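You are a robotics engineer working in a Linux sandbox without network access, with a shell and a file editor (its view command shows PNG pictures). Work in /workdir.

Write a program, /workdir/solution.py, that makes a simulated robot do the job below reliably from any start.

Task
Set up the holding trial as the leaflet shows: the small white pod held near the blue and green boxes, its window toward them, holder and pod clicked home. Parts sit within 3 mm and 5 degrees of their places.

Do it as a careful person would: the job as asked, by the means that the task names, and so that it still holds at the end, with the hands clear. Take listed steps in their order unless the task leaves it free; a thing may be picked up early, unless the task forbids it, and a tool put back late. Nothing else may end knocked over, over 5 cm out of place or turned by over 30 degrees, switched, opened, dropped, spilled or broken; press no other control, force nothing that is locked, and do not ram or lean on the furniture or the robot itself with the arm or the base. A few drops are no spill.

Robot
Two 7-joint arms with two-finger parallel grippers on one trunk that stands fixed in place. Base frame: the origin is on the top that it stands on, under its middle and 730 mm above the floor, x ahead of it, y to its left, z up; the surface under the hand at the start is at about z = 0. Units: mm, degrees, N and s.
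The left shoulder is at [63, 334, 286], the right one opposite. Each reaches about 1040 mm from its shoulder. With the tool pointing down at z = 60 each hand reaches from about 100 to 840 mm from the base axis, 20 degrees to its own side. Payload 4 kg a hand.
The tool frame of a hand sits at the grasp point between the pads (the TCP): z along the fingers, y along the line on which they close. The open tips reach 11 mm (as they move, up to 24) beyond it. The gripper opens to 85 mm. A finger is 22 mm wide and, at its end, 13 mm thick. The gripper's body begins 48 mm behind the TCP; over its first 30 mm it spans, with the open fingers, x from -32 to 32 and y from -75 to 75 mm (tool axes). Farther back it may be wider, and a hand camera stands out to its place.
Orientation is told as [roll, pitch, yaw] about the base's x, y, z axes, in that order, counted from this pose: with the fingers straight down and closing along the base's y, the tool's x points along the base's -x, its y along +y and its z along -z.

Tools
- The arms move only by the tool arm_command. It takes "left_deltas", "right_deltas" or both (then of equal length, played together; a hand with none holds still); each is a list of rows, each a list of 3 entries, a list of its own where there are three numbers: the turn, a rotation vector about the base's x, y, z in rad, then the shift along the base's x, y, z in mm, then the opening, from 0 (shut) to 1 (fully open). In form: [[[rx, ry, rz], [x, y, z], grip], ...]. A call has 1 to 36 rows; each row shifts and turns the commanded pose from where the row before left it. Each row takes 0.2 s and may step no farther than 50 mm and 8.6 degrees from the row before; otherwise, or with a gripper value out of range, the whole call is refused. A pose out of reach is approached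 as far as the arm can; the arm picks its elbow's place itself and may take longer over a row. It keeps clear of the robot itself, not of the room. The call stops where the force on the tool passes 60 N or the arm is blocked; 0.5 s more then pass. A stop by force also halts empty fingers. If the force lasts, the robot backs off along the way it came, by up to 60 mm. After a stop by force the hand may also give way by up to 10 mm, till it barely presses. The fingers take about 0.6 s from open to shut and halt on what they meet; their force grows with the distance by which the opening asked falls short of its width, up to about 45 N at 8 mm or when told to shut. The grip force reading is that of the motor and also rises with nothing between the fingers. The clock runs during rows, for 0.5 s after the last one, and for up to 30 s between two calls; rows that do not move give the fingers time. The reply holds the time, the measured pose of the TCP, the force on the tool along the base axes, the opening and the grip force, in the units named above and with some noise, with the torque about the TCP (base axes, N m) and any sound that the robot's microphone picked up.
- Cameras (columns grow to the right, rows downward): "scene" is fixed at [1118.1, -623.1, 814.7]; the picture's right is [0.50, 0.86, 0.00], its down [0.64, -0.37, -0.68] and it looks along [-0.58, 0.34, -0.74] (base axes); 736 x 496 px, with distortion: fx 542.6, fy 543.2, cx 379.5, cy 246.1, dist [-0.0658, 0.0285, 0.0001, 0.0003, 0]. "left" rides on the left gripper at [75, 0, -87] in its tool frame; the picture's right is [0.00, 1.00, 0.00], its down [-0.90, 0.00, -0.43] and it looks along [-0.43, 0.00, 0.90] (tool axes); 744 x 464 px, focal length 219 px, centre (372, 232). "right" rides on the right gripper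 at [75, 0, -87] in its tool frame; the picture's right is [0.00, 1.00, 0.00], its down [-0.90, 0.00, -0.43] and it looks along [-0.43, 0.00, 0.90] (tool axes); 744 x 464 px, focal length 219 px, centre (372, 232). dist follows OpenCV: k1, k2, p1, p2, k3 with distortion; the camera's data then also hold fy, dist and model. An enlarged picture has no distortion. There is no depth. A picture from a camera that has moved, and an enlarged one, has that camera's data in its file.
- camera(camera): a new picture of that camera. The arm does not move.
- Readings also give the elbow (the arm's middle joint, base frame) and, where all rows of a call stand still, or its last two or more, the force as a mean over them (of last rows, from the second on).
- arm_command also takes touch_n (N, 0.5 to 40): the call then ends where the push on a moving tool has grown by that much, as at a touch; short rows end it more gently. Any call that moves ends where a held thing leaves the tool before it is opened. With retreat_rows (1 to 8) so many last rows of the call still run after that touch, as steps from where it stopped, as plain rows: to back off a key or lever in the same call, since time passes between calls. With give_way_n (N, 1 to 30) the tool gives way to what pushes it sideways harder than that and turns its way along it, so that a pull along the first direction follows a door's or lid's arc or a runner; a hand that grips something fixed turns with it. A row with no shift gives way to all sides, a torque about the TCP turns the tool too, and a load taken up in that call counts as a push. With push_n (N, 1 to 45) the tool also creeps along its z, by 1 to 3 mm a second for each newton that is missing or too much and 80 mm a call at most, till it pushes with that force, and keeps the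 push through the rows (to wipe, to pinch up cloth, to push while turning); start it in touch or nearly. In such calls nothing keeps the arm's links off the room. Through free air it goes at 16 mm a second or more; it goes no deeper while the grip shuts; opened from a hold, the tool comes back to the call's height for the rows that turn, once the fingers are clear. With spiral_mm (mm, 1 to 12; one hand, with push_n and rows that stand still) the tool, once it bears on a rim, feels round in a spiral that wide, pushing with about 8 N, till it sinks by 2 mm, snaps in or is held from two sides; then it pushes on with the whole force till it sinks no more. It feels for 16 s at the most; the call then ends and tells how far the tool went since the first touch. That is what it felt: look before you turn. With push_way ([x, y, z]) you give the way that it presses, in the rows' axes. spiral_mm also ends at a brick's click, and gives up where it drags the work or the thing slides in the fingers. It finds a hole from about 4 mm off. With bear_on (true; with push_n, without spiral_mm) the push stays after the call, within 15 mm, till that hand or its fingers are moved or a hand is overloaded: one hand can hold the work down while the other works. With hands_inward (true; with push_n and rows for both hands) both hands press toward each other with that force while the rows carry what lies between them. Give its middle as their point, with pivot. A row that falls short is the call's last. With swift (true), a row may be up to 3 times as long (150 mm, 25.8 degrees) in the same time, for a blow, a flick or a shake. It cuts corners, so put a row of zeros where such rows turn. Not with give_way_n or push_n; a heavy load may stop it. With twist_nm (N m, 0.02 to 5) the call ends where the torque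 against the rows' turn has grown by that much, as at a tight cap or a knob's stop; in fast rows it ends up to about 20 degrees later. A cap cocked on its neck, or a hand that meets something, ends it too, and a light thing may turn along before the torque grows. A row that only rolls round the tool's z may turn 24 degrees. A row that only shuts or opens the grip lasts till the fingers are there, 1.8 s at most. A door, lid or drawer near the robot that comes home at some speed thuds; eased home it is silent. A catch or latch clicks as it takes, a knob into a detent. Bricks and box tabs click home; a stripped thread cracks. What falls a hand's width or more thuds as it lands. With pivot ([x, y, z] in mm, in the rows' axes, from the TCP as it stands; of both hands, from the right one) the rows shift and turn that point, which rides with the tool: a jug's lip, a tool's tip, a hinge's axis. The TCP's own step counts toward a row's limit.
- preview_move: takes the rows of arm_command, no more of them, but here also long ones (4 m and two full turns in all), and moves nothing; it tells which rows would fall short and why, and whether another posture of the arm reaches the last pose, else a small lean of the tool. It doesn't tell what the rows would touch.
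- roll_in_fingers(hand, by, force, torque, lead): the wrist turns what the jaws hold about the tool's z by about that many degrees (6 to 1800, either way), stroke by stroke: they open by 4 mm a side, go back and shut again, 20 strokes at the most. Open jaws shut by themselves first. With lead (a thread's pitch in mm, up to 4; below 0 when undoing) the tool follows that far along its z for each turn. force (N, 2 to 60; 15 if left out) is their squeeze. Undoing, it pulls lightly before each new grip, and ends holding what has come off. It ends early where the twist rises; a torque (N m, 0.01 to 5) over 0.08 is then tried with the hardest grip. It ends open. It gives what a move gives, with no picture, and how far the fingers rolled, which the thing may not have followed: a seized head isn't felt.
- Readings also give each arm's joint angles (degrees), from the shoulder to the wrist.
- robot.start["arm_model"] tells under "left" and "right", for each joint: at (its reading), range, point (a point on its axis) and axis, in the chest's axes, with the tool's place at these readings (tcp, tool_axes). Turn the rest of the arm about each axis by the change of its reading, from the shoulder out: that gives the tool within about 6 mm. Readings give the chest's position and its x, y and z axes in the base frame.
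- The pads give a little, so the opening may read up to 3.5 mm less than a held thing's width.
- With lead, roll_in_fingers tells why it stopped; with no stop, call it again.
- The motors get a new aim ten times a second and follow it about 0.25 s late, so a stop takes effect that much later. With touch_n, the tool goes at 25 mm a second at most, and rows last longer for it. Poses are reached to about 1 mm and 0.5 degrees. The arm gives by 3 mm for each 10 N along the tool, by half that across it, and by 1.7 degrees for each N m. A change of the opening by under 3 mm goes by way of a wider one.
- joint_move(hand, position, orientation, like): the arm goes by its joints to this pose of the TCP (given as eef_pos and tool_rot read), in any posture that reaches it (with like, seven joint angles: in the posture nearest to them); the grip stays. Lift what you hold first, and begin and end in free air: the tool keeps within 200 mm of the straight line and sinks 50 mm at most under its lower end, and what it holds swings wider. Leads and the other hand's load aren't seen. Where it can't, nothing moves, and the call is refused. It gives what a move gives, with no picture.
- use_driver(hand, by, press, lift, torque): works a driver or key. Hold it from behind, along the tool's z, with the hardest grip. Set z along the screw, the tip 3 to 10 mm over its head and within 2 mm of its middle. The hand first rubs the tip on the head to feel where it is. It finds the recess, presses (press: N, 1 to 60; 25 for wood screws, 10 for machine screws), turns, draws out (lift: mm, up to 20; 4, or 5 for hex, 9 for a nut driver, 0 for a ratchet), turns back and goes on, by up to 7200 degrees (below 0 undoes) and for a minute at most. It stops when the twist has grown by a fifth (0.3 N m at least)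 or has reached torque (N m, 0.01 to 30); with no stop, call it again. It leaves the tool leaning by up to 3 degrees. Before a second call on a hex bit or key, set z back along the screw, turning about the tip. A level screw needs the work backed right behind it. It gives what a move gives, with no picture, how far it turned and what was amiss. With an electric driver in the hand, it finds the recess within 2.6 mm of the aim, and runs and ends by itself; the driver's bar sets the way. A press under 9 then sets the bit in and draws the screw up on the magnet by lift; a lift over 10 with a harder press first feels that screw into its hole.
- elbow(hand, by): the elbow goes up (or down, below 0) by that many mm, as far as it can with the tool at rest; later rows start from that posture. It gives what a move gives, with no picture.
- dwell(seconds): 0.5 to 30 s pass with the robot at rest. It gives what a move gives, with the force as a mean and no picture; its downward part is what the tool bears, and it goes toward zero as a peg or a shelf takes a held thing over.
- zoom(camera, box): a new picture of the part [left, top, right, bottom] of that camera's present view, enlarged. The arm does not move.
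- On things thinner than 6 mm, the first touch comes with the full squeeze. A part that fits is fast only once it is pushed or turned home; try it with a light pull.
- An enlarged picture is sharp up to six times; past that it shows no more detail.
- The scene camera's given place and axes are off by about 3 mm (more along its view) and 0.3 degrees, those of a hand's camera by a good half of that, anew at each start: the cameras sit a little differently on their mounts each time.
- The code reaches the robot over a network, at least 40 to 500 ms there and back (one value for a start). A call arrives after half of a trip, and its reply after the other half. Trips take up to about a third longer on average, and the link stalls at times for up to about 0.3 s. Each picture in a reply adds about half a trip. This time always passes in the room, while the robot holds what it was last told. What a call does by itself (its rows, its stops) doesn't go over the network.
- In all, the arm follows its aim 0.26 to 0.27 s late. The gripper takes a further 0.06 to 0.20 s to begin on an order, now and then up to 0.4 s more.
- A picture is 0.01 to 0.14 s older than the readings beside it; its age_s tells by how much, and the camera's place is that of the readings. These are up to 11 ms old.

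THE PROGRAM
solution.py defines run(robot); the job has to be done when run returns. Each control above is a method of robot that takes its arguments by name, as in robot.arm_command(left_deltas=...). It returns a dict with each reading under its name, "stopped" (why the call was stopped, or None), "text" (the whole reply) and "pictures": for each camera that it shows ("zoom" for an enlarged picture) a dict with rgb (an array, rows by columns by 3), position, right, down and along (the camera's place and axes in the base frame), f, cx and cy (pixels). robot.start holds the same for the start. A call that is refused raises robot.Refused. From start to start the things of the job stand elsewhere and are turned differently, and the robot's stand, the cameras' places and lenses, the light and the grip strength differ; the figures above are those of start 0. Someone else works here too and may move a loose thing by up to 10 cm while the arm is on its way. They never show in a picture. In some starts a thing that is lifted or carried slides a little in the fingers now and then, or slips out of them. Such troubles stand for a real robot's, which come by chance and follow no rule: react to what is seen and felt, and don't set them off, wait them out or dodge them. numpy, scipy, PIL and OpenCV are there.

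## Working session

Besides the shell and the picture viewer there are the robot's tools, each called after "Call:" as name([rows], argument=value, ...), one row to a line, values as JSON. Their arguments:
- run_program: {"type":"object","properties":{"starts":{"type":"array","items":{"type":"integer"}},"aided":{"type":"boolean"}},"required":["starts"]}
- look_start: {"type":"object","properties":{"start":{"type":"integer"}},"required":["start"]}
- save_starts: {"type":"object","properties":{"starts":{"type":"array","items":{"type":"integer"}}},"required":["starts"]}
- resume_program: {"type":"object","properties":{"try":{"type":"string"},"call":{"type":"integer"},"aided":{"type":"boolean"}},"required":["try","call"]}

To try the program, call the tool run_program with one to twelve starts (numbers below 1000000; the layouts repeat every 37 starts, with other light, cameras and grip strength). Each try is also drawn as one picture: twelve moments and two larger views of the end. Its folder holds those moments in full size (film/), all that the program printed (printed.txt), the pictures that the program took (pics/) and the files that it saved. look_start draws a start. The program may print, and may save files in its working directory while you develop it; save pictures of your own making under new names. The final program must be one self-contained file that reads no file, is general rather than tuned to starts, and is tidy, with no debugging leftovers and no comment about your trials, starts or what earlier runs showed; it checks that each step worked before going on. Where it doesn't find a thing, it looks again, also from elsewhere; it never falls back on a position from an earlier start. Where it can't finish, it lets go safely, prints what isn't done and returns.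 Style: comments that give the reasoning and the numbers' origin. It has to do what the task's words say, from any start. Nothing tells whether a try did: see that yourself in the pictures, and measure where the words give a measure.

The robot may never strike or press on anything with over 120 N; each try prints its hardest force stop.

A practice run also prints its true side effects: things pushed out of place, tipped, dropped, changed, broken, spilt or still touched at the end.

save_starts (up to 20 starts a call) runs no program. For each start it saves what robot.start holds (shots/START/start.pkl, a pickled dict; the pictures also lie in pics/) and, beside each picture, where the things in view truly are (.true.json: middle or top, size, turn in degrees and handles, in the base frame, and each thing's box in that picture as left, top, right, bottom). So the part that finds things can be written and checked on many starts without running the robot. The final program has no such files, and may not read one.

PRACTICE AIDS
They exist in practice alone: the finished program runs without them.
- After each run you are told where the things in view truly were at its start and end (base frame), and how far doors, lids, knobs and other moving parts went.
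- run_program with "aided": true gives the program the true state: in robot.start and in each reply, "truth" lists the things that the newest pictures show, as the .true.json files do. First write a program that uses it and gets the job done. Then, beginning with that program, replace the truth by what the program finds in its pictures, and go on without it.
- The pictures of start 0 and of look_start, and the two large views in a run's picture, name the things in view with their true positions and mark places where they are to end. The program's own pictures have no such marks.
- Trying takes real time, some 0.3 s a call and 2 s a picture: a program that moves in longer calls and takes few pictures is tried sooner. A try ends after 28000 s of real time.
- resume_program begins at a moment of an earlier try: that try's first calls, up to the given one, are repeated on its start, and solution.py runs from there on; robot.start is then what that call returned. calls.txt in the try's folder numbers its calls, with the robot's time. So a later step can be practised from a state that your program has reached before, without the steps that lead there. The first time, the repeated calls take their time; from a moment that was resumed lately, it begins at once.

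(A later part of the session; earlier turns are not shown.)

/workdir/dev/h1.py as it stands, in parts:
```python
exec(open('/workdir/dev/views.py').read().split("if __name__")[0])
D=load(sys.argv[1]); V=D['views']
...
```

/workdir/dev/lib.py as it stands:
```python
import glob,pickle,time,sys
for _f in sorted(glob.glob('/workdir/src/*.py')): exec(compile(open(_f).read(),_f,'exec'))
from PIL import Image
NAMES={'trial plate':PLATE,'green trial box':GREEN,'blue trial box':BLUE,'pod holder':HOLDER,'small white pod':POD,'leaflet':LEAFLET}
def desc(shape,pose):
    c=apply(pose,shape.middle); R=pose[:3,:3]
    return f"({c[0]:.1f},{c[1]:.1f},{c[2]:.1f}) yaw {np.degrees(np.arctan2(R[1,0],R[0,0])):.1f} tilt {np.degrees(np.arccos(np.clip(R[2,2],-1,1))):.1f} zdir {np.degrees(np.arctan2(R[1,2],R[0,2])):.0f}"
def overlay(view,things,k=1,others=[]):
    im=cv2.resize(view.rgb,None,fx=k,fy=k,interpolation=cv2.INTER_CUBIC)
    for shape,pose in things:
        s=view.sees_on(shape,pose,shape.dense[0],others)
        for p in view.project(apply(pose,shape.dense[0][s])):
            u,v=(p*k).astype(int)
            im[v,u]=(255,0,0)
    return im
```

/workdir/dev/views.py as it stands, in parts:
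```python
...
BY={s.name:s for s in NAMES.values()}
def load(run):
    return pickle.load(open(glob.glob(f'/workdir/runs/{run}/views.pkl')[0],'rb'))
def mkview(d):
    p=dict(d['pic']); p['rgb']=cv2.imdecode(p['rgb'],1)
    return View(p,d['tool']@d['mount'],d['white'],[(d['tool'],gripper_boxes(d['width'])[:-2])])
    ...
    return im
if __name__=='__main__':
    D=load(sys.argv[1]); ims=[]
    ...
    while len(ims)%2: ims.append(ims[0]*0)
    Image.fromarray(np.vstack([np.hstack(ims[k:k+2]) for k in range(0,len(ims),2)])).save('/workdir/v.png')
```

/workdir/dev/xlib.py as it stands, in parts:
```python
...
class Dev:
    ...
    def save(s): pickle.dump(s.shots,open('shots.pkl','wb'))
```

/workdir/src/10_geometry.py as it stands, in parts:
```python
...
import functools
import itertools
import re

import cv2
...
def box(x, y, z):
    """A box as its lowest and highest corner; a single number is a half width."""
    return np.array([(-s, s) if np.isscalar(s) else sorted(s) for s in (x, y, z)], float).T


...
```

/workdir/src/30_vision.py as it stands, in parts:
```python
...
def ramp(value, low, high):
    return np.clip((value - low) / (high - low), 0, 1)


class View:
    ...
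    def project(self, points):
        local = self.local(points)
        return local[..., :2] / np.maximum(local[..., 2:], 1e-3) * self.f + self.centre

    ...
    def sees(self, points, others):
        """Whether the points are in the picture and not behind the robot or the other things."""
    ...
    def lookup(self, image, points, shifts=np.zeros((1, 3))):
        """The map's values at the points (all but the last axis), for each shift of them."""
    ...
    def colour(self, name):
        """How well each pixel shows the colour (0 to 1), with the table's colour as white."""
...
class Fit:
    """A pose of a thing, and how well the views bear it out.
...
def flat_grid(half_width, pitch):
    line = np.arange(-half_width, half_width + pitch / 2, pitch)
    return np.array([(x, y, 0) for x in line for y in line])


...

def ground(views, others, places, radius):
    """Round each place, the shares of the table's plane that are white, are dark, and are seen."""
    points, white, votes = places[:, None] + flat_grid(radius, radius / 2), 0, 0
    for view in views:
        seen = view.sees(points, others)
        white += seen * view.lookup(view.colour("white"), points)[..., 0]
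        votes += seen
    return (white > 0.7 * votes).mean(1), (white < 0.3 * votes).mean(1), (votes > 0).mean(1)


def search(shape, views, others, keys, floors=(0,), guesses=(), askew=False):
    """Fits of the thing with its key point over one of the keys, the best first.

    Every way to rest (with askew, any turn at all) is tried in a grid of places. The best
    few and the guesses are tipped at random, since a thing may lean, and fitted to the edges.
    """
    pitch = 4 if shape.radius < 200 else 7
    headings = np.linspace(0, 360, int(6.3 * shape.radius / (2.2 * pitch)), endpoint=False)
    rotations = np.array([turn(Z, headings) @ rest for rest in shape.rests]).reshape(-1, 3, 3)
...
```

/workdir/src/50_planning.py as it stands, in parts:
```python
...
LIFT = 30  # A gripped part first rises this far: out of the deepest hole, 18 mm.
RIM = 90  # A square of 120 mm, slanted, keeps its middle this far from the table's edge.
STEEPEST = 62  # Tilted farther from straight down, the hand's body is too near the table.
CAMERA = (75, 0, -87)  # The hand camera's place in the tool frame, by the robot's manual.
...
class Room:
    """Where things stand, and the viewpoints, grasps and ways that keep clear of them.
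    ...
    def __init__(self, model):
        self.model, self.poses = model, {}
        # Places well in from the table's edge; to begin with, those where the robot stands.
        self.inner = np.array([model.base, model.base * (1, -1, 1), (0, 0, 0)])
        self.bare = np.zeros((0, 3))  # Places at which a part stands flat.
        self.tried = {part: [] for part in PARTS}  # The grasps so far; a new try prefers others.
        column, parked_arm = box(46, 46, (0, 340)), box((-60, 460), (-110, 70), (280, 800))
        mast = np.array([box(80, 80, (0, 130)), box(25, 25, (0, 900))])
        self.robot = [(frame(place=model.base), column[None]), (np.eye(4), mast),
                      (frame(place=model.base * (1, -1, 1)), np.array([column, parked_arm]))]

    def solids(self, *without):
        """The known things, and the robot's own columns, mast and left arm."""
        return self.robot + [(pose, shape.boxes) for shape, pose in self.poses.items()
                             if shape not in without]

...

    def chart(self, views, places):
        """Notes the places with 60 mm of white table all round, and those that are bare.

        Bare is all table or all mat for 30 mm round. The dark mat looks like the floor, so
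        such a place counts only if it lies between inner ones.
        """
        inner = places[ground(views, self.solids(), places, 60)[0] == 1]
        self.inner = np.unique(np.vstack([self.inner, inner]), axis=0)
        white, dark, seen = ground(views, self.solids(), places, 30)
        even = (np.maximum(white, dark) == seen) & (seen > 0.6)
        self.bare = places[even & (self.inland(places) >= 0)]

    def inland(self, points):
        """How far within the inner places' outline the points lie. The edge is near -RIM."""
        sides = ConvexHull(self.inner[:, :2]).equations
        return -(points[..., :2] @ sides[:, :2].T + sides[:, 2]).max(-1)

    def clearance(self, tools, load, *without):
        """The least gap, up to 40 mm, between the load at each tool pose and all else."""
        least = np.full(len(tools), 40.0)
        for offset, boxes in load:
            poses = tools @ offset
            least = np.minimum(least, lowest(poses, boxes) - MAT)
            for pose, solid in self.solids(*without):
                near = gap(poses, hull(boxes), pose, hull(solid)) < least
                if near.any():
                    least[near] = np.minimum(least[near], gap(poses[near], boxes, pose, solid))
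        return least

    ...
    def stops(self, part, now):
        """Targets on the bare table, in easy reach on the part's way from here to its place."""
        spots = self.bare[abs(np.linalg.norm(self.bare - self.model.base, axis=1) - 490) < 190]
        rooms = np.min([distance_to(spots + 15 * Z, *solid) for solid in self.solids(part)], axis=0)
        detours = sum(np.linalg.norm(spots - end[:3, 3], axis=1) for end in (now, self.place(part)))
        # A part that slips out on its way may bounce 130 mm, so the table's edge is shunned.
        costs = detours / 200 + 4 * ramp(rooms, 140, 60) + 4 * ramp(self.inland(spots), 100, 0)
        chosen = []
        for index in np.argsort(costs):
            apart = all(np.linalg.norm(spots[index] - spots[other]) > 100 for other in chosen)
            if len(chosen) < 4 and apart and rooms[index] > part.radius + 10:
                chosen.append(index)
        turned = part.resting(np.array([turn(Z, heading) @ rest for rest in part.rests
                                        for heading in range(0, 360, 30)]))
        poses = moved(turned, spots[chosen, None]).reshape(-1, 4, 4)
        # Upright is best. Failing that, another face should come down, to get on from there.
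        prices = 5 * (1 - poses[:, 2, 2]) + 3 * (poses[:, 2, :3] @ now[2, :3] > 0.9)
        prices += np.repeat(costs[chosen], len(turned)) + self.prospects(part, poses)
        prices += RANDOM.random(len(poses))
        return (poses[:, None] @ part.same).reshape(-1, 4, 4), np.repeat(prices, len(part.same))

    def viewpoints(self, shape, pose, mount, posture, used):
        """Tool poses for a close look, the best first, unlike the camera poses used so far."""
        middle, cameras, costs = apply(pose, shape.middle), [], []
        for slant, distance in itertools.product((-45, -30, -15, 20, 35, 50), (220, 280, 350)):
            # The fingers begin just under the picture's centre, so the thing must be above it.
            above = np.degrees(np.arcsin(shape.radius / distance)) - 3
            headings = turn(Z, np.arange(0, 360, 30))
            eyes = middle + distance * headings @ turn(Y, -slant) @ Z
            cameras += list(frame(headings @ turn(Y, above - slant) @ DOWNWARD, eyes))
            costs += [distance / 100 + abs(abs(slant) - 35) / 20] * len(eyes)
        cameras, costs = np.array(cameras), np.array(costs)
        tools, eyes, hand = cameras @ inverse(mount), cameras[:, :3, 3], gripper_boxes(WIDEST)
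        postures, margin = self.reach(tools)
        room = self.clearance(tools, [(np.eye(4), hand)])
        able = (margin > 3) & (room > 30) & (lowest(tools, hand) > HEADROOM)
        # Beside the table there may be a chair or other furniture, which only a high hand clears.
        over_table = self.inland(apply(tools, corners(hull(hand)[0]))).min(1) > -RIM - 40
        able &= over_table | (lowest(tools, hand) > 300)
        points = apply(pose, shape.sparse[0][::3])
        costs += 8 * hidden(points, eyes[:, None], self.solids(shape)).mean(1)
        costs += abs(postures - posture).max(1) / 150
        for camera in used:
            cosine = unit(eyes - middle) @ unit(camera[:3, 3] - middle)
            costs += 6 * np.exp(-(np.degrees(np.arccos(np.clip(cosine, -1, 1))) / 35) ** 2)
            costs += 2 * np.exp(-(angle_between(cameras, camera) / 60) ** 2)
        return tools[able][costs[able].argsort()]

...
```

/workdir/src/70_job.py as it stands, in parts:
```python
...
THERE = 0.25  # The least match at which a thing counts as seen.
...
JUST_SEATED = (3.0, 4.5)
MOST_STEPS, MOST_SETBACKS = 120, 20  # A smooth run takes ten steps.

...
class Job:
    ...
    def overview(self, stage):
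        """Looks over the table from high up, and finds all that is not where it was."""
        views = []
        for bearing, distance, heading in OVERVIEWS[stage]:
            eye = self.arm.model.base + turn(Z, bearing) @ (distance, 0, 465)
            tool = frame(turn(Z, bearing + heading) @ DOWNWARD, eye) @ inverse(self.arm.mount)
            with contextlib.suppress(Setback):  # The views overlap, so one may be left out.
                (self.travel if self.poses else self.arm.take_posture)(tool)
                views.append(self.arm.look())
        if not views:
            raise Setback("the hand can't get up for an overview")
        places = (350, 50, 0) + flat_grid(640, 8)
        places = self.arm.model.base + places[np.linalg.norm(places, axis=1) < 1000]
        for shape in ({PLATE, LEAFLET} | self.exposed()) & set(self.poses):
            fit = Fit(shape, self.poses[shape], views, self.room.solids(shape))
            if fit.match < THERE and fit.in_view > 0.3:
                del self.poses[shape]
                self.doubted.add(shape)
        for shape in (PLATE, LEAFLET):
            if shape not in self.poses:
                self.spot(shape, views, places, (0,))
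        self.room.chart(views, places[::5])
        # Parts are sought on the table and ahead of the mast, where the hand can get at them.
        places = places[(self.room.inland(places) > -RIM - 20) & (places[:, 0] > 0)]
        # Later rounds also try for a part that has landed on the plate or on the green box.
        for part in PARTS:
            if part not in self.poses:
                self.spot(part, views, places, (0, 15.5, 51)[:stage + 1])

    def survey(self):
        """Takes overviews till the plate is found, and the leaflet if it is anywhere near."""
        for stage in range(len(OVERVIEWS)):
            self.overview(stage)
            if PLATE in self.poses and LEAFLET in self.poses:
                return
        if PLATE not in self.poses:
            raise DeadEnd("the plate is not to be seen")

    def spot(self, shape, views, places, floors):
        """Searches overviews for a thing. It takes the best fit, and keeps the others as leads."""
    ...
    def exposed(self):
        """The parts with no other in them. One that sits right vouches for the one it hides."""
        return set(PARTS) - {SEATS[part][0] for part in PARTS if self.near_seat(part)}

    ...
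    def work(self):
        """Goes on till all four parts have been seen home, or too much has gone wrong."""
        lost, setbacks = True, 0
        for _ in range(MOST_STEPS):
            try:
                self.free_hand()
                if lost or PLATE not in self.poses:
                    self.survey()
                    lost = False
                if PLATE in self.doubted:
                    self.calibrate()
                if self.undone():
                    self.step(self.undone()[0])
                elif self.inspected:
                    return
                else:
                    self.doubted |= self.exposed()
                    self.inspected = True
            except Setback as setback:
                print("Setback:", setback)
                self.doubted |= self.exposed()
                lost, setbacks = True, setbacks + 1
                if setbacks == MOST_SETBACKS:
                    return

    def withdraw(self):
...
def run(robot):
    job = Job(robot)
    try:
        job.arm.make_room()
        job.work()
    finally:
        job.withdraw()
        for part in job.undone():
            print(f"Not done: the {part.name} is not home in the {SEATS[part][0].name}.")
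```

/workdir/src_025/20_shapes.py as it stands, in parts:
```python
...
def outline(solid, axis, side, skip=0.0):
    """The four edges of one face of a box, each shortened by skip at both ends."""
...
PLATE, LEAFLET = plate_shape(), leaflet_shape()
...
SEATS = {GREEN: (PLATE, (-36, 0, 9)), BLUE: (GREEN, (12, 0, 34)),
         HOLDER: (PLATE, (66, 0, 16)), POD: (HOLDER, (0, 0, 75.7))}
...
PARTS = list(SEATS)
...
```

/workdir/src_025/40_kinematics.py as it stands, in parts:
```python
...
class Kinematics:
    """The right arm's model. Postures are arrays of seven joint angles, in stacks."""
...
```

```bash
cd /workdir; python3 - <<'P'
def sub(f,a,b,n=1):
    s=open(f).read(); assert s.count(a)==n,(f,a,s.count(a)); open(f,'w').write(s.replace(a,b))
J='src/70_job.py'
sub(J,'''        lost, setbacks = True, 0
''','''        lost, setbacks, dead_ends = True, 0, 0
''')
sub(J,'''            except Setback as setback:
                print("Setback:", setback)
                self.doubted |= self.exposed()
                lost, setbacks = True, setbacks + 1
                if setbacks == MOST_SETBACKS:
                    return
''','''            except DeadEnd as dead_end:
                print("Dead end:", dead_end)
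                lost, dead_ends = True, dead_ends + 1
            except Setback as setback:
                print("Setback:", setback)
                self.doubted |= self.exposed()
                lost, setbacks = True, setbacks + 1
            if setbacks == MOST_SETBACKS or dead_ends == MOST_DEAD_ENDS:
                return
''')
sub(J,'MOST_STEPS, MOST_SETBACKS = 120, 20  # A smooth run takes ten steps.','MOST_STEPS, MOST_SETBACKS, MOST_DEAD_ENDS = 120, 20, 3  # A smooth run takes ten steps.')
sub(J,'''print(f"Not done: the {part.name} is not home in the {SEATS[part][0].name}.")''','''print(f"Not done: the {part.name} was not seen home in the {SEATS[part][0].name}.")''')
P
cat > dev/b2.py <<'P'
# table outline and bare places after all the overviews of a run
exec(open('/workdir/dev/views.py').read().split("if __name__")[0])
def groups(V):
    g=[];cur=[]
    for i,d in enumerate(V):
        if abs(d['pic']['f']-V[0]['pic']['f'])<1 and (d['tool']@d['mount'])[2,3]>440: cur.append(i)
        elif cur: g.append(cur); cur=[]
    return g
def one(run):
    D=load(run); V=D['views']; room=Room(Kinematics(D['start'])); G=groups(V); first=None
    places = (350, 50, 0) + flat_grid(640, 8); places = room.model.base + places[np.linalg.norm(places, axis=1) < 1000]
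    for g in G:
      for k in range(0,len(g),4):
        views=[mkview(V[i]) for i in g[k:k+4]]; first=first or views
        room.poses.clear(); room.poses.update({BY[k]:p for k,p in V[g[-1]+1]['poses'].items() if k in('plate','leaflet')})
        t=time.time(); room.chart(views,places[::5])
        if views is first: bare=room.bare; inner0=room.inner
    g=np.stack(np.meshgrid(np.arange(1100,-300,-3.),np.arange(600,-1100,-3.),indexing='ij'),-1); P=np.concatenate([g,g[...,:1]*0],-1).reshape(-1,3)
    acc=np.zeros((len(P),3)); n=np.zeros(len(P))
    for v in first:
        s=v.sees(P,[]); px=np.clip(v.project(P),0,v.size-1).astype(int); acc+=s[:,None]*v.rgb[px[:,1],px[:,0]]; n+=s
    im=(acc/np.maximum(n,1)[:,None]).astype(np.uint8)
    inl=room.inland(P); im[abs(inl)<2]=(0,255,0); im[abs(inl+RIM+20)<2]=(255,255,0)
    room.inner=inner0; inl=room.inland(P); im[abs(inl)<2]=(0,160,255)
    im=im.reshape(g.shape[0],g.shape[1],3).copy()
    f=lambda p:(int((600-p[1])/3),int((1100-p[0])/3))
    for p in bare: im[f(p)[::-1]]=(255,0,0)
    cv2.putText(im,run+f' {len(G)}',(5,20),0,0.6,(255,0,255),2)
    return im
ims=[one(r) for r in sys.argv[1:]]
while len(ims)%3: ims.append(ims[0]*0)
Image.fromarray(np.vstack([np.hstack(ims[k:k+3]) for k in range(0,len(ims),3)])).save('/workdir/v.png')
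P
ls -la runs/02[0-5]*/views.pkl | awk '{print $9,$5}' | tr '\n' ' '
```

```text
runs/020_start1/views.pkl 19612580 runs/020_start18/views.pkl 17651894 runs/020_start21/views.pkl 16674483 runs/020_start22/views.pkl 20031213 runs/020_start28/views.pkl 23818359 runs/020_start31/views.pkl 25934189 runs/020_start32/views.pkl 25648397 runs/020_start36/views.pkl 20317006 runs/020_start5/views.pkl 22821326 runs/020_start8/views.pkl 16317872 runs/021_start10/views.pkl 24471844 runs/021_start11/views.pkl 22388250 runs/021_start14/views.pkl 17755389 runs/021_start28/views.pkl 19939021 runs/021_start3/views.pkl 20096854 runs/021_start31/views.pkl 17994500 runs/021_start32/views.pkl 40131523 runs/021_start4/views.pkl 17240284 runs/021_start6/views.pkl 16405272 runs/021_start7/views.pkl 17707703 runs/022_start12/views.pkl 17632278 runs/022_start13/views.pkl 17568297 runs/022_start15/views.pkl 16636111 runs/022_start16/views.pkl 16346679 runs/022_start17/views.pkl 20059597 runs/022_start19/views.pkl 24611881 runs/022_start20/views.pkl 15846365 runs/022_start23/views.pkl 20224640 runs/022_start25/views.pkl 16533372 runs/022_start27/views.pkl 16053137 runs/022_start34/views.pkl 20380491 runs/022_start35/views.pkl 16865854 runs/023_start37/views.pkl 17759894 runs/023_start40/views.pkl 19177833 runs/023_start42/views.pkl 38322499 runs/023_start46/views.pkl 23735577 runs/023_start50/views.pkl 18325460 runs/023_start51/views.pkl 22556464 runs/023_start63/views.pkl 16565563 runs/023_start67/views.pkl 23454674 runs/023_start68/views.pkl 36393606 runs/023_start69/views.pkl 17443051 runs/023_start70/views.pkl 16810077 runs/024_start12/views.pkl 8283295 runs/025_start102/views.pkl 23857737 runs/025_start104/views.pkl 19203848 runs/025_start105/views.pkl 25532680 runs/025_start109/views.pkl 28869988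 runs/025_start110/views.pkl 16913895 runs/025_start74/views.pkl 20488625 runs/025_start77/views.pkl 19435242 runs/025_start78/views.pkl 16948020 runs/025_start79/views.pkl 23927647 runs/025_start85/views.pkl 16608814 runs/025_start91/views.pkl 24646149 
```

```bash
cd /workdir; export OMP_NUM_THREADS=1; time python3 dev/b2.py 023_start42 023_start46 021_start32 020_start28 025_start109 023_start68
```

```text
real	0m27.985s
user	0m20.923s
sys	0m4.133s
```

View /workdir/v.png

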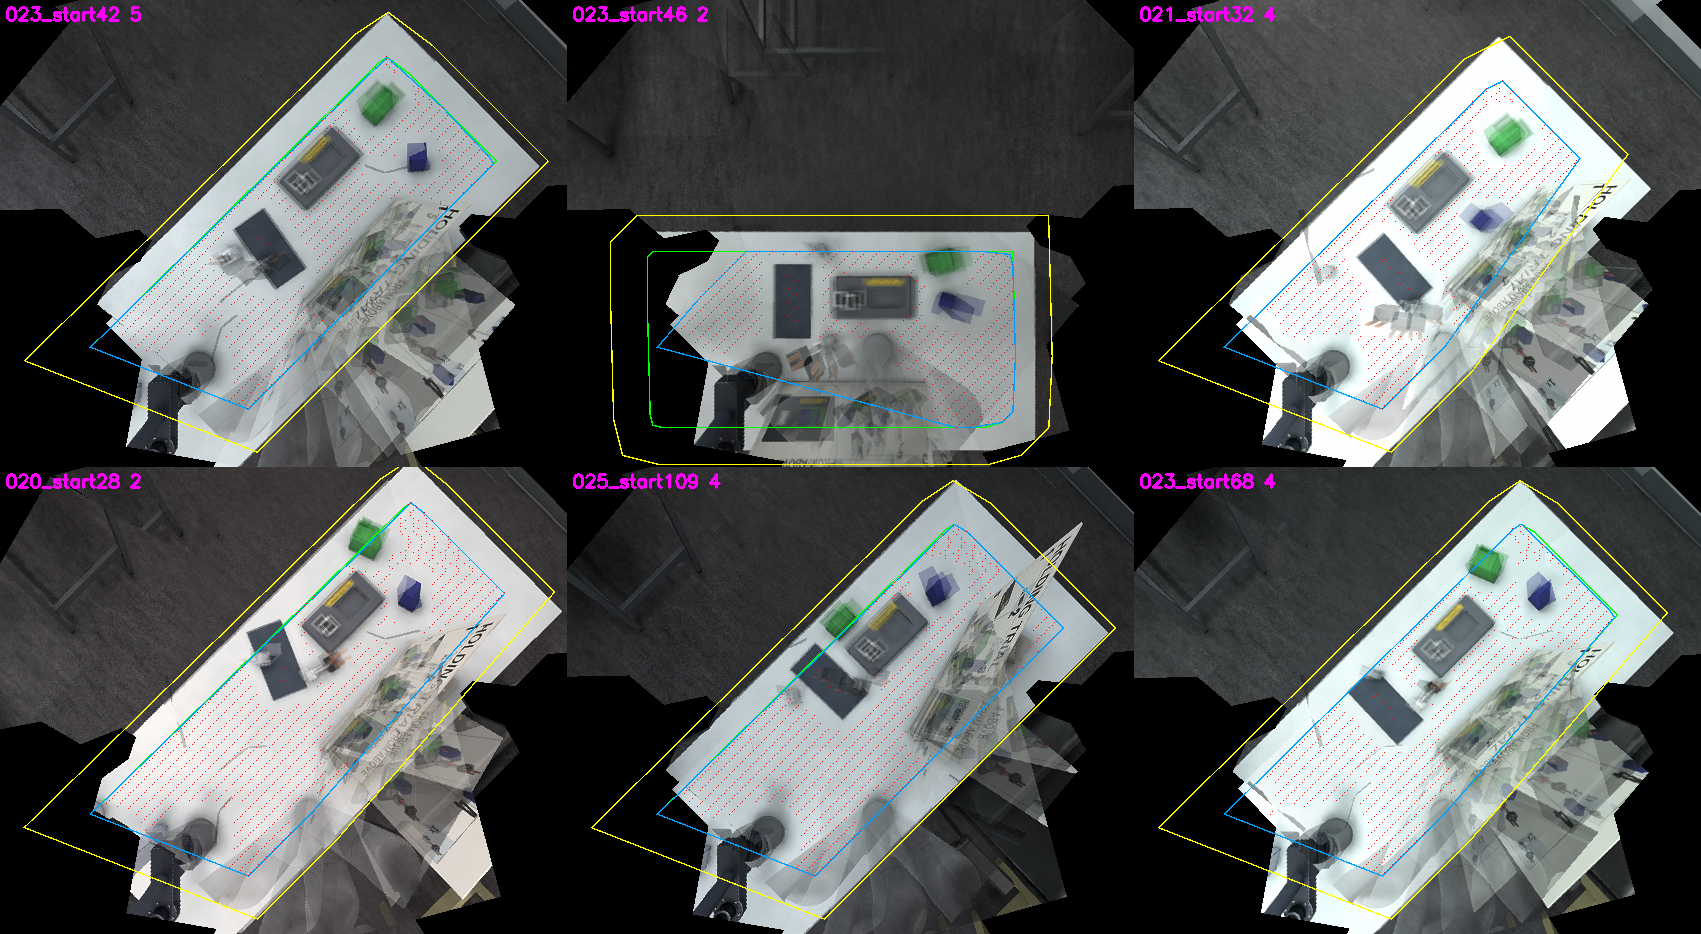

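```bash
cd /workdir; cat dev/p1.py; cat > dev/vp.py <<'P'
# viewpoints left by the over-table rule, and the height profile of the pod's carry
exec(open('/workdir/dev/b2.py').read().split("def one")[0])
for run in sys.argv[1:]:
    D=load(run); V=D['views']; room=Room(Kinematics(D['start'])); g=groups(V)[0]
    places = (350, 50, 0) + flat_grid(640, 8); places = room.model.base + places[np.linalg.norm(places, axis=1) < 1000]
    views=[mkview(V[i]) for i in g[:4]]; P=V[g[-1]+1]['poses']
    room.poses.update({BY[k]:p for k,p in P.items() if k in('plate','leaflet')}); room.chart(views,places[::5]); room.poses.update({BY[k]:p for k,p in P.items()})
    out=[]; mount=V[0]['mount']; post=np.array([0,30,0,90,0,60,0.])
    for sh in [PLATE]+PARTS:
        if sh not in room.poses: continue
        a=room.viewpoints(sh,room.poses[sh],mount,post,[]); keep=room.inner; room.inner=np.array([(3e3,3e3,0),(-3e3,3e3,0),(0,-5e3,0)])
        b=room.viewpoints(sh,room.poses[sh],mount,post,[]); room.inner=keep
        out.append(f'{sh.name[:5]} {len(a)}/{len(b)} in{room.inland(room.poses[sh][:3,3]):.0f}')
    print(run,' '.join(out),flush=True)
P
export OMP_NUM_THREADS=1; time python3 dev/vp.py $(cd runs; ls -d 02[0-3]_*/views.pkl | cut -d/ -f1 | grep -v "021_start\(28\|31\|32\)\|023_start\(37\|50\|51\|63\|69\|70\)")
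```

```text
exec(open('/workdir/dev/lib.py').read())
import json
def layout(s):
    st=pickle.load(open(f'/workdir/shots/{s}/start.pkl','rb')); th={}
    for c in ['scene','left','right']:
        for t in json.load(open(f'/workdir/shots/{s}/pics/000_{c}.true.json'))['things']:
            if t['name'] in NAMES: th[NAMES[t['name']]]=t
    room=Room(Kinematics(st))
    th.setdefault(PLATE,dict(centre=[590,-357,17],yaw=135,tilt=0))
    for sh,t in th.items():
        R=turn(Z,t['yaw']); c=np.array(t['centre'],float)
        if sh is LEAFLET: room.poses[sh]=frame(R,c*(1,1,0))@frame(turn(X,-60)@turn(Z,180),(0,96,0)) if 0 else frame(turn(Z,t['yaw'])@turn(X,60),c*(1,1,0)+R@(0,-96,0)); continue
        if t['tilt']>45: R=R@turn(Y if s%2 else X,90) @np.eye(3); R=turn(Z,0 if s%2 else 90)@R
        room.poses[sh]=moved(sh.resting(R[None],max(0,t.get('foot_top_z',[0])[0]))[0],c*(1,1,0))
    g=flat_grid(600,20)+(400,-300,0); u=g[:,0]+g[:,1]
    room.bare=g[(u<350)&(u>0)] if s!=9 else g[(g[:,0]<330)&(g[:,1]>-580)]
    return st,room
if __name__=='__main__':
  for s in map(int,sys.argv[1:]):
    st,room=layout(s); out=f'{s:2d}'; t0=time.time()
    mount=inverse(tool_pose(st))@camera_pose(st['pictures']['right'])
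    aim=frame(DOWN,(400,-100,350))
    for part in PARTS:
      out+=f' | {part.name[0]}'
      for k in range(3):
        try:
            used=[]
            for i in range(2):
                t=room.viewpoints(part,room.poses[part],mount,room.model.solve(aim[None])[0][0],used)[0]; used.append(t@mount)
                room.route(aim,t,[(np.eye(4),gripper_boxes(85))],HEADROOM); aim=t
            plan=room.transfer(part,room.seating_grips(part),room.seats(part)); direct=bool(plan)
            plan=plan or room.transfer(part,grasps_of(part),room.stops(part,room.poses[part]))
            if not plan: out+=' NONE'; room.poses[part]=room.seat(part); break
            w,g,t=plan; pick=room.poses[part]@g
            out+=f" {'' if direct else 'STOP '}w{w:.0f} {tilt(pick):.0f}>{tilt(t@g):.0f} z{apply(g,finger_reach(w)*Z)[2]:.0f}"
            room.route(aim,pick@BACK,[(np.eye(4),gripper_boxes(w+PLAY))],HEADROOM)
            del room.poses[part]
            r=room.route(moved(pick,LIFT*Z),moved(t,(55 if part is POD else 35)*Z)@g,[(np.eye(4),gripper_boxes(w)),(inverse(g),part.boxes)],25)
            out+=f' h{lowest(r[1]@inverse(g),part.boxes).max():.0f}'
            room.poses[part]=t; aim=t@g@BACK
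            if direct: break
        except Setback as e: out+=f' !!{e}'; room.poses[part]=room.seat(part); break
    print(out,f'{time.time()-t0:.0f}s',flush=True)
020_start1 plate 81/94 in104 green 36/40 in64 blue  73/76 in124 holde 100/107 in171 pod 70/103 in-11
020_start18 plate 80/93 in109 green 33/37 in114 blue  76/79 in227 holde 89/95 in185 pod 65/92 in-10
020_start21 plate 82/96 in100 green 26/29 in67 blue  83/93 in188 holde 95/107 in193 pod 68/75 in123
020_start22 plate 86/101 in100 green 35/49 in-16 blue  77/84 in125 holde 50/50 in157 pod 86/93 in118
020_start28 plate 74/85 in100 green 13/18 in1 blue  32/34 in203 holde 65/73 in158 pod 77/93 in31
020_start31 plate 81/94 in105 blue  35/38 in136 holde 64/73 in175 pod 71/90 in18
020_start32 plate 85/100 in105 green 59/71 in125 blue  84/86 in117 holde 50/50 in151 pod 64/75 in61
020_start36 plate 83/96 in76 green 12/17 in-43 blue  68/73 in139 holde 97/104 in170 pod 67/93 in4
020_start5 plate 79/92 in101 green 22/22 in96 blue  58/58 in159 holde 98/103 in186 pod 57/64 in134
020_start8 plate 74/100 in97 green 30/49 in16 blue  23/67 in-41 holde 93/106 in103 pod 68/87 in27
021_start10 plate 81/94 in100 green 21/21 in0 blue  61/62 in203 holde 96/111 in98 pod 44/69 in-20
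021_start11 plate 57/94 in104 blue  19/63 in-51 holde 88/109 in106 pod 47/89 in-34
021_start14 plate 87/101 in107 green 60/67 in86 blue  81/88 in206 holde 39/39 in133 pod 41/89 in-44
021_start3 plate 81/96 in105 green 53/59 in108 blue  62/66 in129 holde 104/113 in181 pod 62/73 in102
021_start4 plate 83/96 in81 green 17/22 in-14 blue  86/90 in181 holde 99/104 in183 pod 41/76 in-33
021_start6 plate 86/101 in105 green 43/62 in-16 blue  84/90 in209 holde 93/95 in195 pod 82/88 in170
021_start7 plate 82/95 in104 green 27/29 in93 blue  66/66 in126 holde 97/101 in228 pod 71/94 in2
022_start12 plate 84/99 in105 green 48/55 in56 blue  77/81 in187 holde 60/62 in166 pod 54/71 in6
022_start13 plate 74/100 in104 green 12/25 in-93 blue  18/72 in-99 holde 50/55 in107 pod 83/87 in205
022_start15 plate 69/94 in26 green 4/33 in-119 blue  15/43 in-86 holde 63/65 in180 pod 64/86 in25
022_start16 plate 64/98 in5 green 6/50 in-136 blue  6/25 in-129 holde 81/109 in37 pod 18/93 in-98
022_start17 plate 78/91 in107 green 21/23 in102 blue  66/66 in212 holde 101/114 in107 pod 71/94 in13
022_start19 plate 85/99 in96 green 61/72 in12 blue  84/93 in157 holde 77/79 in224 pod 74/79 in147
022_start20 plate 66/101 in-12 green 2/38 in-176 blue  14/42 in-67 holde 37/37 in113 pod 57/75 in30
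022_start23 plate 50/88 in-25 green 2/54 in-181 blue  0/18 in-258 holde 92/97 in189 pod 49/88 in-15
022_start25 plate 81/95 in107 green 43/54 in138 blue  13/17 in11 holde 98/106 in178 pod 86/96 in110
022_start27 plate 87/101 in100 green 21/28 in-42 blue  76/86 in174 holde 79/81 in189 pod 60/82 in9
022_start34 plate 83/98 in104 green 44/53 in20 blue  79/84 in184 holde 98/102 in178 pod 51/55 in176
022_start35 plate 81/94 in105 green 54/77 in-17 blue  51/56 in119 holde 105/119 in145 pod 69/84 in33
023_start40 plate 81/94 in106 green 58/65 in110 blue  69/76 in130 holde 103/113 in182 pod 63/74 in101
023_start42 plate 80/93 in100 green 25/26 in95 blue  64/64 in162 holde 100/105 in186 pod 55/62 in104
023_start46 plate 39/59 in130 green 62/95 in23 blue  71/82 in144 holde 22/22 in161 pod 54/92 in-4
023_start67 plate 80/94 in102 green 22/23 in55 blue  67/71 in160 holde 96/109 in172 pod 67/76 in114
023_start68 plate 80/93 in104 green 17/22 in24 blue  33/36 in125 holde 74/83 in175 pod 71/90 in17
real	1m0.185s
user	0m52.323s
sys	0m5.304s
```

```bash
cd /workdir; export OMP_NUM_THREADS=1; python3 dev/b2.py 022_start23 022_start20 022_start16 022_start15 022_start13 021_start11
```

```text
(no output)
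```

View /workdir/v.png

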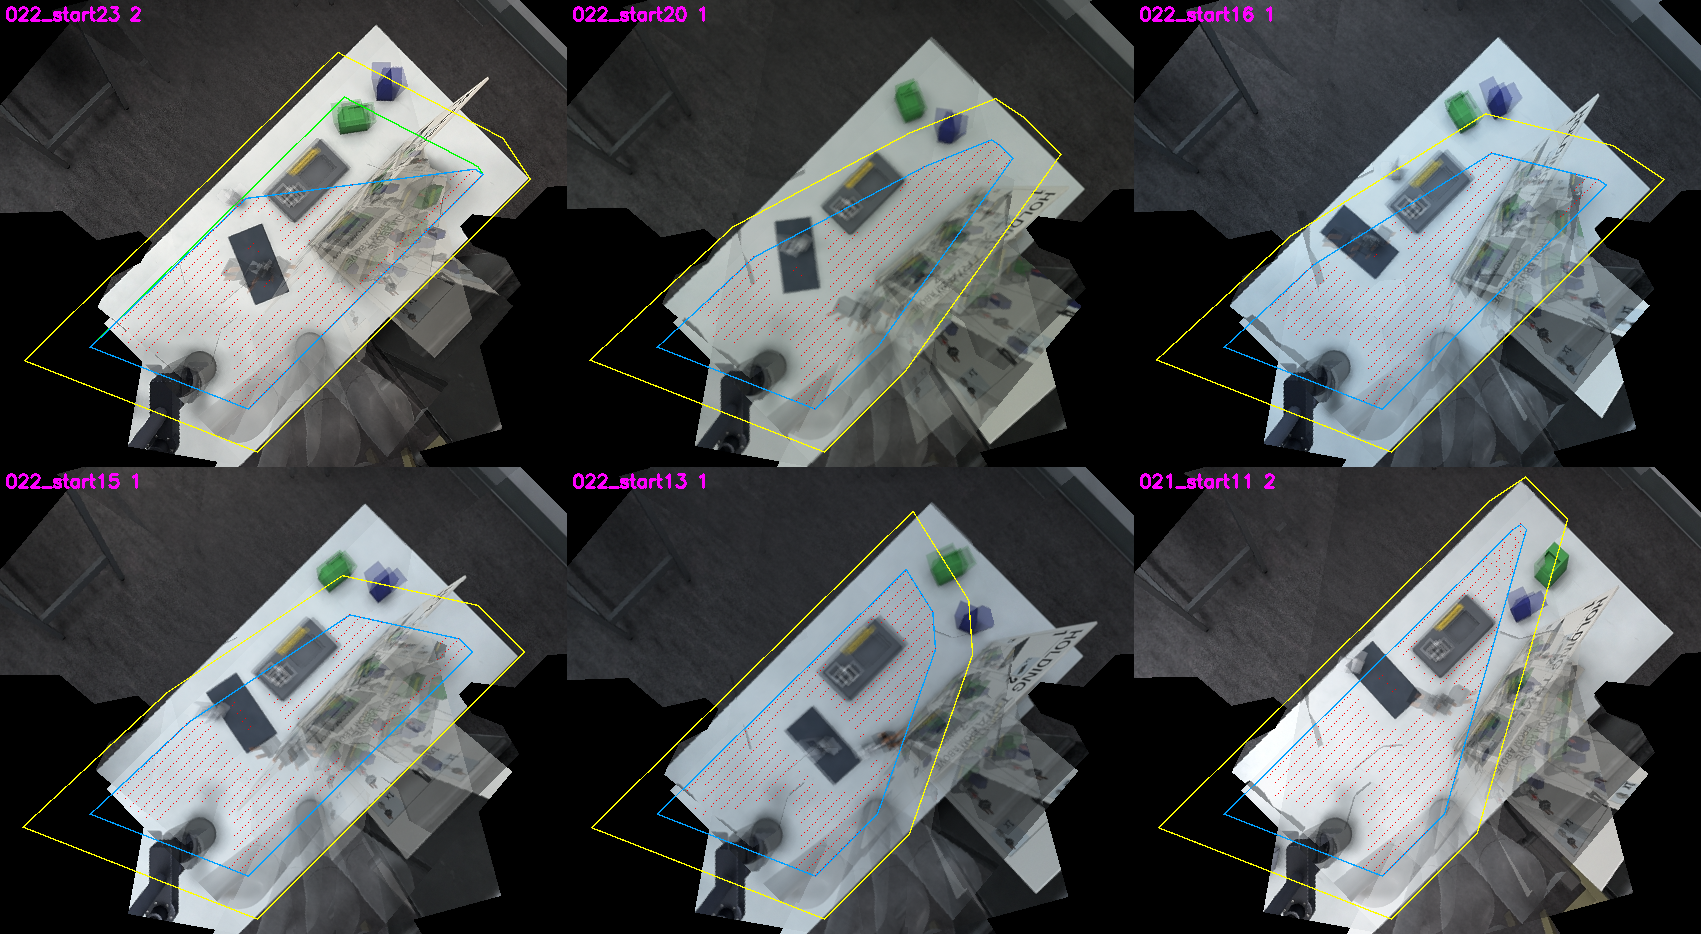

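```bash
cd /workdir; python3 - <<'P'
def sub(f,a,b,n=1):
    s=open(f).read(); assert s.count(a)==n,(f,a,s.count(a)); open(f,'w').write(s.replace(a,b))
G,V,P,A,J='src/10_geometry.py','src/30_vision.py','src/50_planning.py','src/60_arm.py','src/70_job.py'
s=open(V).read(); a=s.index('def ground'); b=s.index('def search(')
s=s[:a]+'''def ground(views, others, places, middle):
    """Which of the places, a square grid, are on the white table round the middle, and which
    are even: all white or all dark for 30 mm round."""
    places, white, votes = places.reshape(math.isqrt(len(places)), -1, 3), 0, 0
    for view in views:
        seen = view.sees(places, others)
        white += seen * view.lookup(view.colour("white"), places)[..., 0]
        votes += seen
    # One view alone may take the white arm for the table.
    patches = ndimage.label(ndimage.minimum_filter((white > 0.7 * votes) & (votes > 1), 3))[0]
    near = patches[(np.linalg.norm(places - middle, axis=2) < 200) & (patches > 0)]
    light, dark = (ndimage.minimum_filter(test, 9)
                   for test in (white >= 0.7 * votes, white <= 0.3 * votes))
    in_view = ndimage.uniform_filter(1.0 * (votes > 0), 9) > 0.6
    return np.isin(patches, near).ravel(), ((light | dark) & in_view).ravel()


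'''+s[b:]
open(V,'w').write(s)
sub(G,'import itertools\n','import itertools\nimport math\n')
s=open(P).read(); a=s.index('    def chart('); b=s.index('    def clearance(')
s=s[:a]+'''    def chart(self, views):
        """Adds what overviews show of the table to its outline, and notes the bare places."""
        white, even = ground(views, self.solids(), self.places, self.poses[PLATE][:3, 3])
        known = np.vstack([self.outline.points[self.outline.vertices], self.places[white, :2]])
        self.outline = ConvexHull(known)
        # The dark mat looks like the floor, so it is told by lying within the outline.
        self.bare = self.places[even & (self.inland(self.places) > 50)][::3]

    def inland(self, points):
        """How far in from the table's edge the points lie."""
        sides = self.outline.equations
        return -(points[..., :2] @ sides[:, :2].T + sides[:, 2]).max(-1)

'''+s[b:]
open(P,'w').write(s)
sub(P,'''        # Places well in from the table's edge; to begin with, those where the robot stands.
        self.inner = np.array([model.base, model.base * (1, -1, 1), (0, 0, 0)])
''','''        self.places = model.base + (350, 50, 0) + flat_grid(640, 8)  # All that the hand reaches.
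        # At first the table is only known to be where the robot stands.
        self.outline = ConvexHull(model.base[:2] * [(1, 1), (1, -1), (0, 0)])
''')
sub(P,'''RIM = 90  # A square of 120 mm, slanted, keeps its middle this far from the table's edge.
''','')
sub(P,'4 * ramp(self.inland(spots), 100, 0)','4 * ramp(self.inland(spots), 170, 70)')
sub(P,'.min(1) > -RIM - 40','.min(1) > -60')
s=open(J).read(); a=s.index('        places = (350, 50, 0)'); b=s.index('    def survey(')
s=s[:a]+'''        for shape in ({PLATE, LEAFLET} | self.exposed()) & set(self.poses):
            fit = Fit(shape, self.poses[shape], views, self.room.solids(shape))
            if fit.match < THERE and fit.in_view > 0.3:
                del self.poses[shape]
                self.doubted.add(shape)
        places = self.room.places
        places = places[np.linalg.norm(places - self.arm.model.base, axis=1) < 1000]
        for shape in (PLATE, LEAFLET):
            if shape not in self.poses:
                self.spot(shape, views, places, (0,))
        if PLATE not in self.poses:
            return
        self.room.chart(views)
        # Parts are sought on the table and ahead of the mast, where the hand can get at them.
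        places = places[(self.room.inland(places) > -30) & (places[:, 0] > 0)]
        # Later rounds also try for a part that has landed on the plate or on the green box.
        for part in PARTS:
            if part not in self.poses:
                self.spot(part, views, places, (0, 15.5, 51)[:stage + 1])

'''+s[b:]
open(J,'w').write(s)
s=open('dev/b2.py').read()
s=s.replace("room.chart(views,places[::5])","room.chart(views)").replace("inner0=room.inner","inner0=room.outline").replace("room.inner=inner0","room.outline=inner0").replace("; im[abs(inl+RIM+20)<2]=(255,255,0)","")
open('dev/b2.py','w').write(s)
s=open('dev/vp.py').read()
s=s.replace("room.chart(views,places[::5])","room.chart(views)").replace("keep=room.inner; room.inner=np.array([(3e3,3e3,0),(-3e3,3e3,0),(0,-5e3,0)])","keep=room.outline; room.outline=ConvexHull([(3e3,3e3),(-3e3,3e3),(0,-5e3)])").replace("room.inner=keep","room.outline=keep")
s=s.replace("print(run,' '.join(out),flush=True)","print(run,' '.join(out),f'area {room.outline.volume/1e6:.2f} chair {room.inland(np.array([46,-524,0.])):.0f}',flush=True)")
open('dev/vp.py','w').write(s)
P
export OMP_NUM_THREADS=1; python3 dev/b2.py 022_start23 022_start20 023_start46 023_start42 020_start28 021_start32 & python3 dev/vp.py $(cd runs; ls -d 02[0-5]_*/views.pkl | cut -d/ -f1); wait
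```

```text
020_start1 plate 71/94 in181 green 28/40 in142 blue  50/76 in49 holde 100/107 in245 pod 73/103 in65 area 0.63 chair -62
020_start18 plate 76/93 in181 green 27/37 in174 blue  65/79 in137 holde 84/95 in257 pod 66/92 in63 area 0.63 chair -133
020_start21 plate 78/96 in174 green 20/29 in141 blue  80/93 in202 holde 90/107 in212 pod 68/75 in194 area 0.61 chair -133
020_start22 plate 85/101 in175 green 37/49 in61 blue  72/84 in203 holde 50/50 in198 pod 86/93 in190 area 0.61 chair -119
020_start28 plate 61/85 in176 green 9/18 in78 blue  21/34 in58 holde 57/73 in233 pod 75/93 in105 area 0.66 chair -62
020_start31 plate 75/94 in176 blue  27/38 in57 holde 60/73 in245 pod 71/90 in87 area 0.62 chair -133
020_start32 plate 81/100 in176 green 57/71 in152 blue  77/86 in148 holde 50/50 in186 pod 63/75 in120 area 0.59 chair -135
020_start36 plate 78/96 in178 green 11/17 in70 blue  58/73 in158 holde 93/104 in199 pod 73/93 in92 area 0.66 chair -62
020_start5 plate 75/92 in179 green 20/22 in163 blue  45/58 in64 holde 96/103 in258 pod 57/64 in204 area 0.64 chair -124
020_start8 plate 84/100 in176 green 39/49 in98 blue  54/67 in100 holde 95/106 in179 pod 69/87 in101 area 0.63 chair -57
021_start10 plate 74/94 in176 green 17/21 in133 blue  50/62 in93 holde 97/111 in172 pod 45/69 in56 area 0.62 chair -130
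021_start11 plate 71/94 in175 blue  51/63 in96 holde 97/109 in253 pod 45/89 in35 area 0.63 chair -61
021_start14 plate 86/101 in177 green 58/67 in159 blue  79/88 in203 holde 39/39 in191 pod 41/89 in26 area 0.63 chair -101
021_start28 plate 61/85 in179 green 14/26 in73 blue  18/28 in47 holde 57/73 in234 pod 75/93 in107 area 0.66 chair -62
021_start3 plate 76/96 in176 green 45/59 in180 blue  52/66 in84 holde 100/113 in238 pod 61/73 in171 area 0.66 chair -56
021_start31 plate 75/93 in176 green 17/21 in100 blue  26/37 in73 holde 61/73 in245 pod 71/90 in87 area 0.62 chair -128
021_start32 plate 82/100 in175 green 57/71 in153 blue  78/87 in153 holde 50/50 in198 pod 63/75 in122 area 0.60 chair -123
021_start4 plate 78/96 in179 green 17/22 in107 blue  79/90 in219 holde 97/104 in261 pod 54/76 in60 area 0.66 chair -108
021_start6 plate 85/101 in176 green 44/62 in56 blue  82/90 in217 holde 88/95 in228 pod 82/88 in240 area 0.62 chair -111
021_start7 plate 78/95 in175 green 26/29 in166 blue  41/66 in41 holde 93/101 in250 pod 71/94 in72 area 0.65 chair -110
022_start12 plate 80/99 in176 green 41/55 in129 blue  71/81 in148 holde 59/62 in250 pod 53/71 in76 area 0.60 chair -62
022_start13 plate 82/100 in181 green 21/25 in86 blue  53/72 in71 holde 54/55 in256 pod 85/87 in280 area 0.63 chair -57
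022_start15 plate 78/94 in177 green 24/33 in80 blue  30/43 in102 holde 65/65 in266 pod 73/86 in122 area 0.61 chair -57
022_start16 plate 80/98 in176 green 39/50 in83 blue  19/25 in141 holde 96/109 in159 pod 64/93 in63 area 0.60 chair -57
022_start17 plate 75/91 in178 green 19/23 in172 blue  60/66 in138 holde 100/114 in176 pod 70/94 in83 area 0.65 chair -114
022_start19 plate 82/99 in180 green 62/72 in97 blue  81/93 in193 holde 75/79 in284 pod 75/79 in226 area 0.61 chair -122
022_start20 plate 83/101 in178 green 27/38 in101 blue  28/42 in124 holde 37/37 in160 pod 64/75 in150 area 0.61 chair -118
022_start23 plate 74/88 in176 green 45/54 in147 blue  14/18 in96 holde 93/97 in266 pod 62/88 in64 area 0.65 chair -56
022_start25 plate 79/95 in178 green 40/54 in163 blue  11/17 in32 holde 98/106 in273 pod 86/96 in179 area 0.66 chair -51
022_start27 plate 86/101 in176 green 20/28 in42 blue  73/86 in205 holde 77/81 in239 pod 58/82 in81 area 0.62 chair -110
022_start34 plate 83/98 in175 green 44/53 in92 blue  79/84 in211 holde 96/102 in221 pod 51/55 in244 area 0.62 chair -110
022_start35 plate 76/94 in176 green 54/77 in53 blue  44/56 in163 holde 104/119 in215 pod 69/84 in102 area 0.66 chair -56
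023_start37 plate 76/96 in180 green 17/31 in51 blue  66/80 in98 holde 59/64 in295 pod 43/68 in89 area 0.66 chair -56
023_start40 plate 77/94 in181 green 49/65 in185 blue  60/76 in84 holde 100/113 in237 pod 62/74 in176 area 0.65 chair -61
023_start42 plate 76/93 in180 green 23/26 in166 blue  54/64 in69 holde 98/105 in263 pod 55/62 in181 area 0.65 chair -111
023_start46 plate 35/59 in178 green 57/95 in71 blue  66/82 in192 holde 21/22 in105 pod 42/92 in44 area 0.42 chair 98
023_start50 plate 84/101 in181 green 21/25 in83 blue  50/69 in70 holde 56/57 in255 pod 85/87 in280 area 0.63 chair -55
023_start51 plate 84/99 in179 green 65/72 in162 blue  84/95 in206 holde 39/39 in189 pod 47/91 in32 area 0.63 chair -109
023_start63 plate 83/101 in175 green 64/76 in103 blue  79/85 in186 holde 68/68 in245 pod 73/80 in153 area 0.59 chair -116
023_start67 plate 73/94 in180 green 19/23 in137 blue  58/71 in127 holde 92/109 in206 pod 67/76 in189 area 0.65 chair -56
023_start68 plate 75/93 in175 green 17/22 in97 blue  25/36 in71 holde 71/83 in245 pod 71/90 in86 area 0.62 chair -125
023_start69 plate 84/99 in181 green 59/71 in160 blue  89/96 in165 holde 50/50 in200 pod 68/77 in129 area 0.61 chair -119
023_start70 plate 83/100 in176 green 62/72 in112 blue  19/23 in86 holde 93/105 in253 pod 76/90 in126 area 0.62 chair -57
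024_start12 plate 80/99 in176 green 41/55 in129 blue  71/81 in146 holde 59/62 in250 pod 54/71 in76 area 0.60 chair -62
025_start102 plate 65/82 in179 green 12/18 in83 blue  26/37 in76 holde 81/96 in234 pod 75/93 in109 area 0.67 chair -62
025_start104 plate 76/94 in176 green 19/21 in132 blue  61/71 in134 holde 91/106 in218 pod 66/76 in188 area 0.65 chair -56
025_start105 plate 74/92 in175 green 16/21 in98 blue  23/35 in74 holde 82/94 in243 pod 73/92 in87 area 0.63 chair -125
025_start109 plate 74/93 in177 green 43/66 in53 blue  39/51 in154 holde 101/117 in218 pod 63/75 in100 area 0.65 chair -57
025_start110 plate 78/96 in175 green 11/17 in72 blue  60/75 in142 holde 95/106 in211 pod 78/97 in92 area 0.66 chair -57
025_start74 plate 75/95 in177 green 19/31 in57 blue  59/69 in103 holde 57/62 in293 pod 43/68 in89 area 0.65 chair -62
025_start77 plate 76/95 in181 green 40/53 in183 blue  57/69 in89 holde 100/112 in241 pod 61/73 in175 area 0.66 chair -57
025_start78 plate 79/97 in174 green 17/23 in104 blue  78/90 in216 holde 96/104 in262 pod 44/67 in58 area 0.65 chair -113
025_start79 plate 75/91 in176 green 21/23 in172 blue  45/52 in76 holde 98/105 in258 pod 55/62 in178 area 0.66 chair -107
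025_start85 plate 71/94 in178 green 6/16 in19 blue  51/64 in94 holde 97/109 in255 pod 48/91 in36 area 0.63 chair -62
025_start91 plate 76/91 in177 green 19/23 in172 blue  60/66 in139 holde 101/115 in175 pod 71/94 in80 area 0.65 chair -114
```

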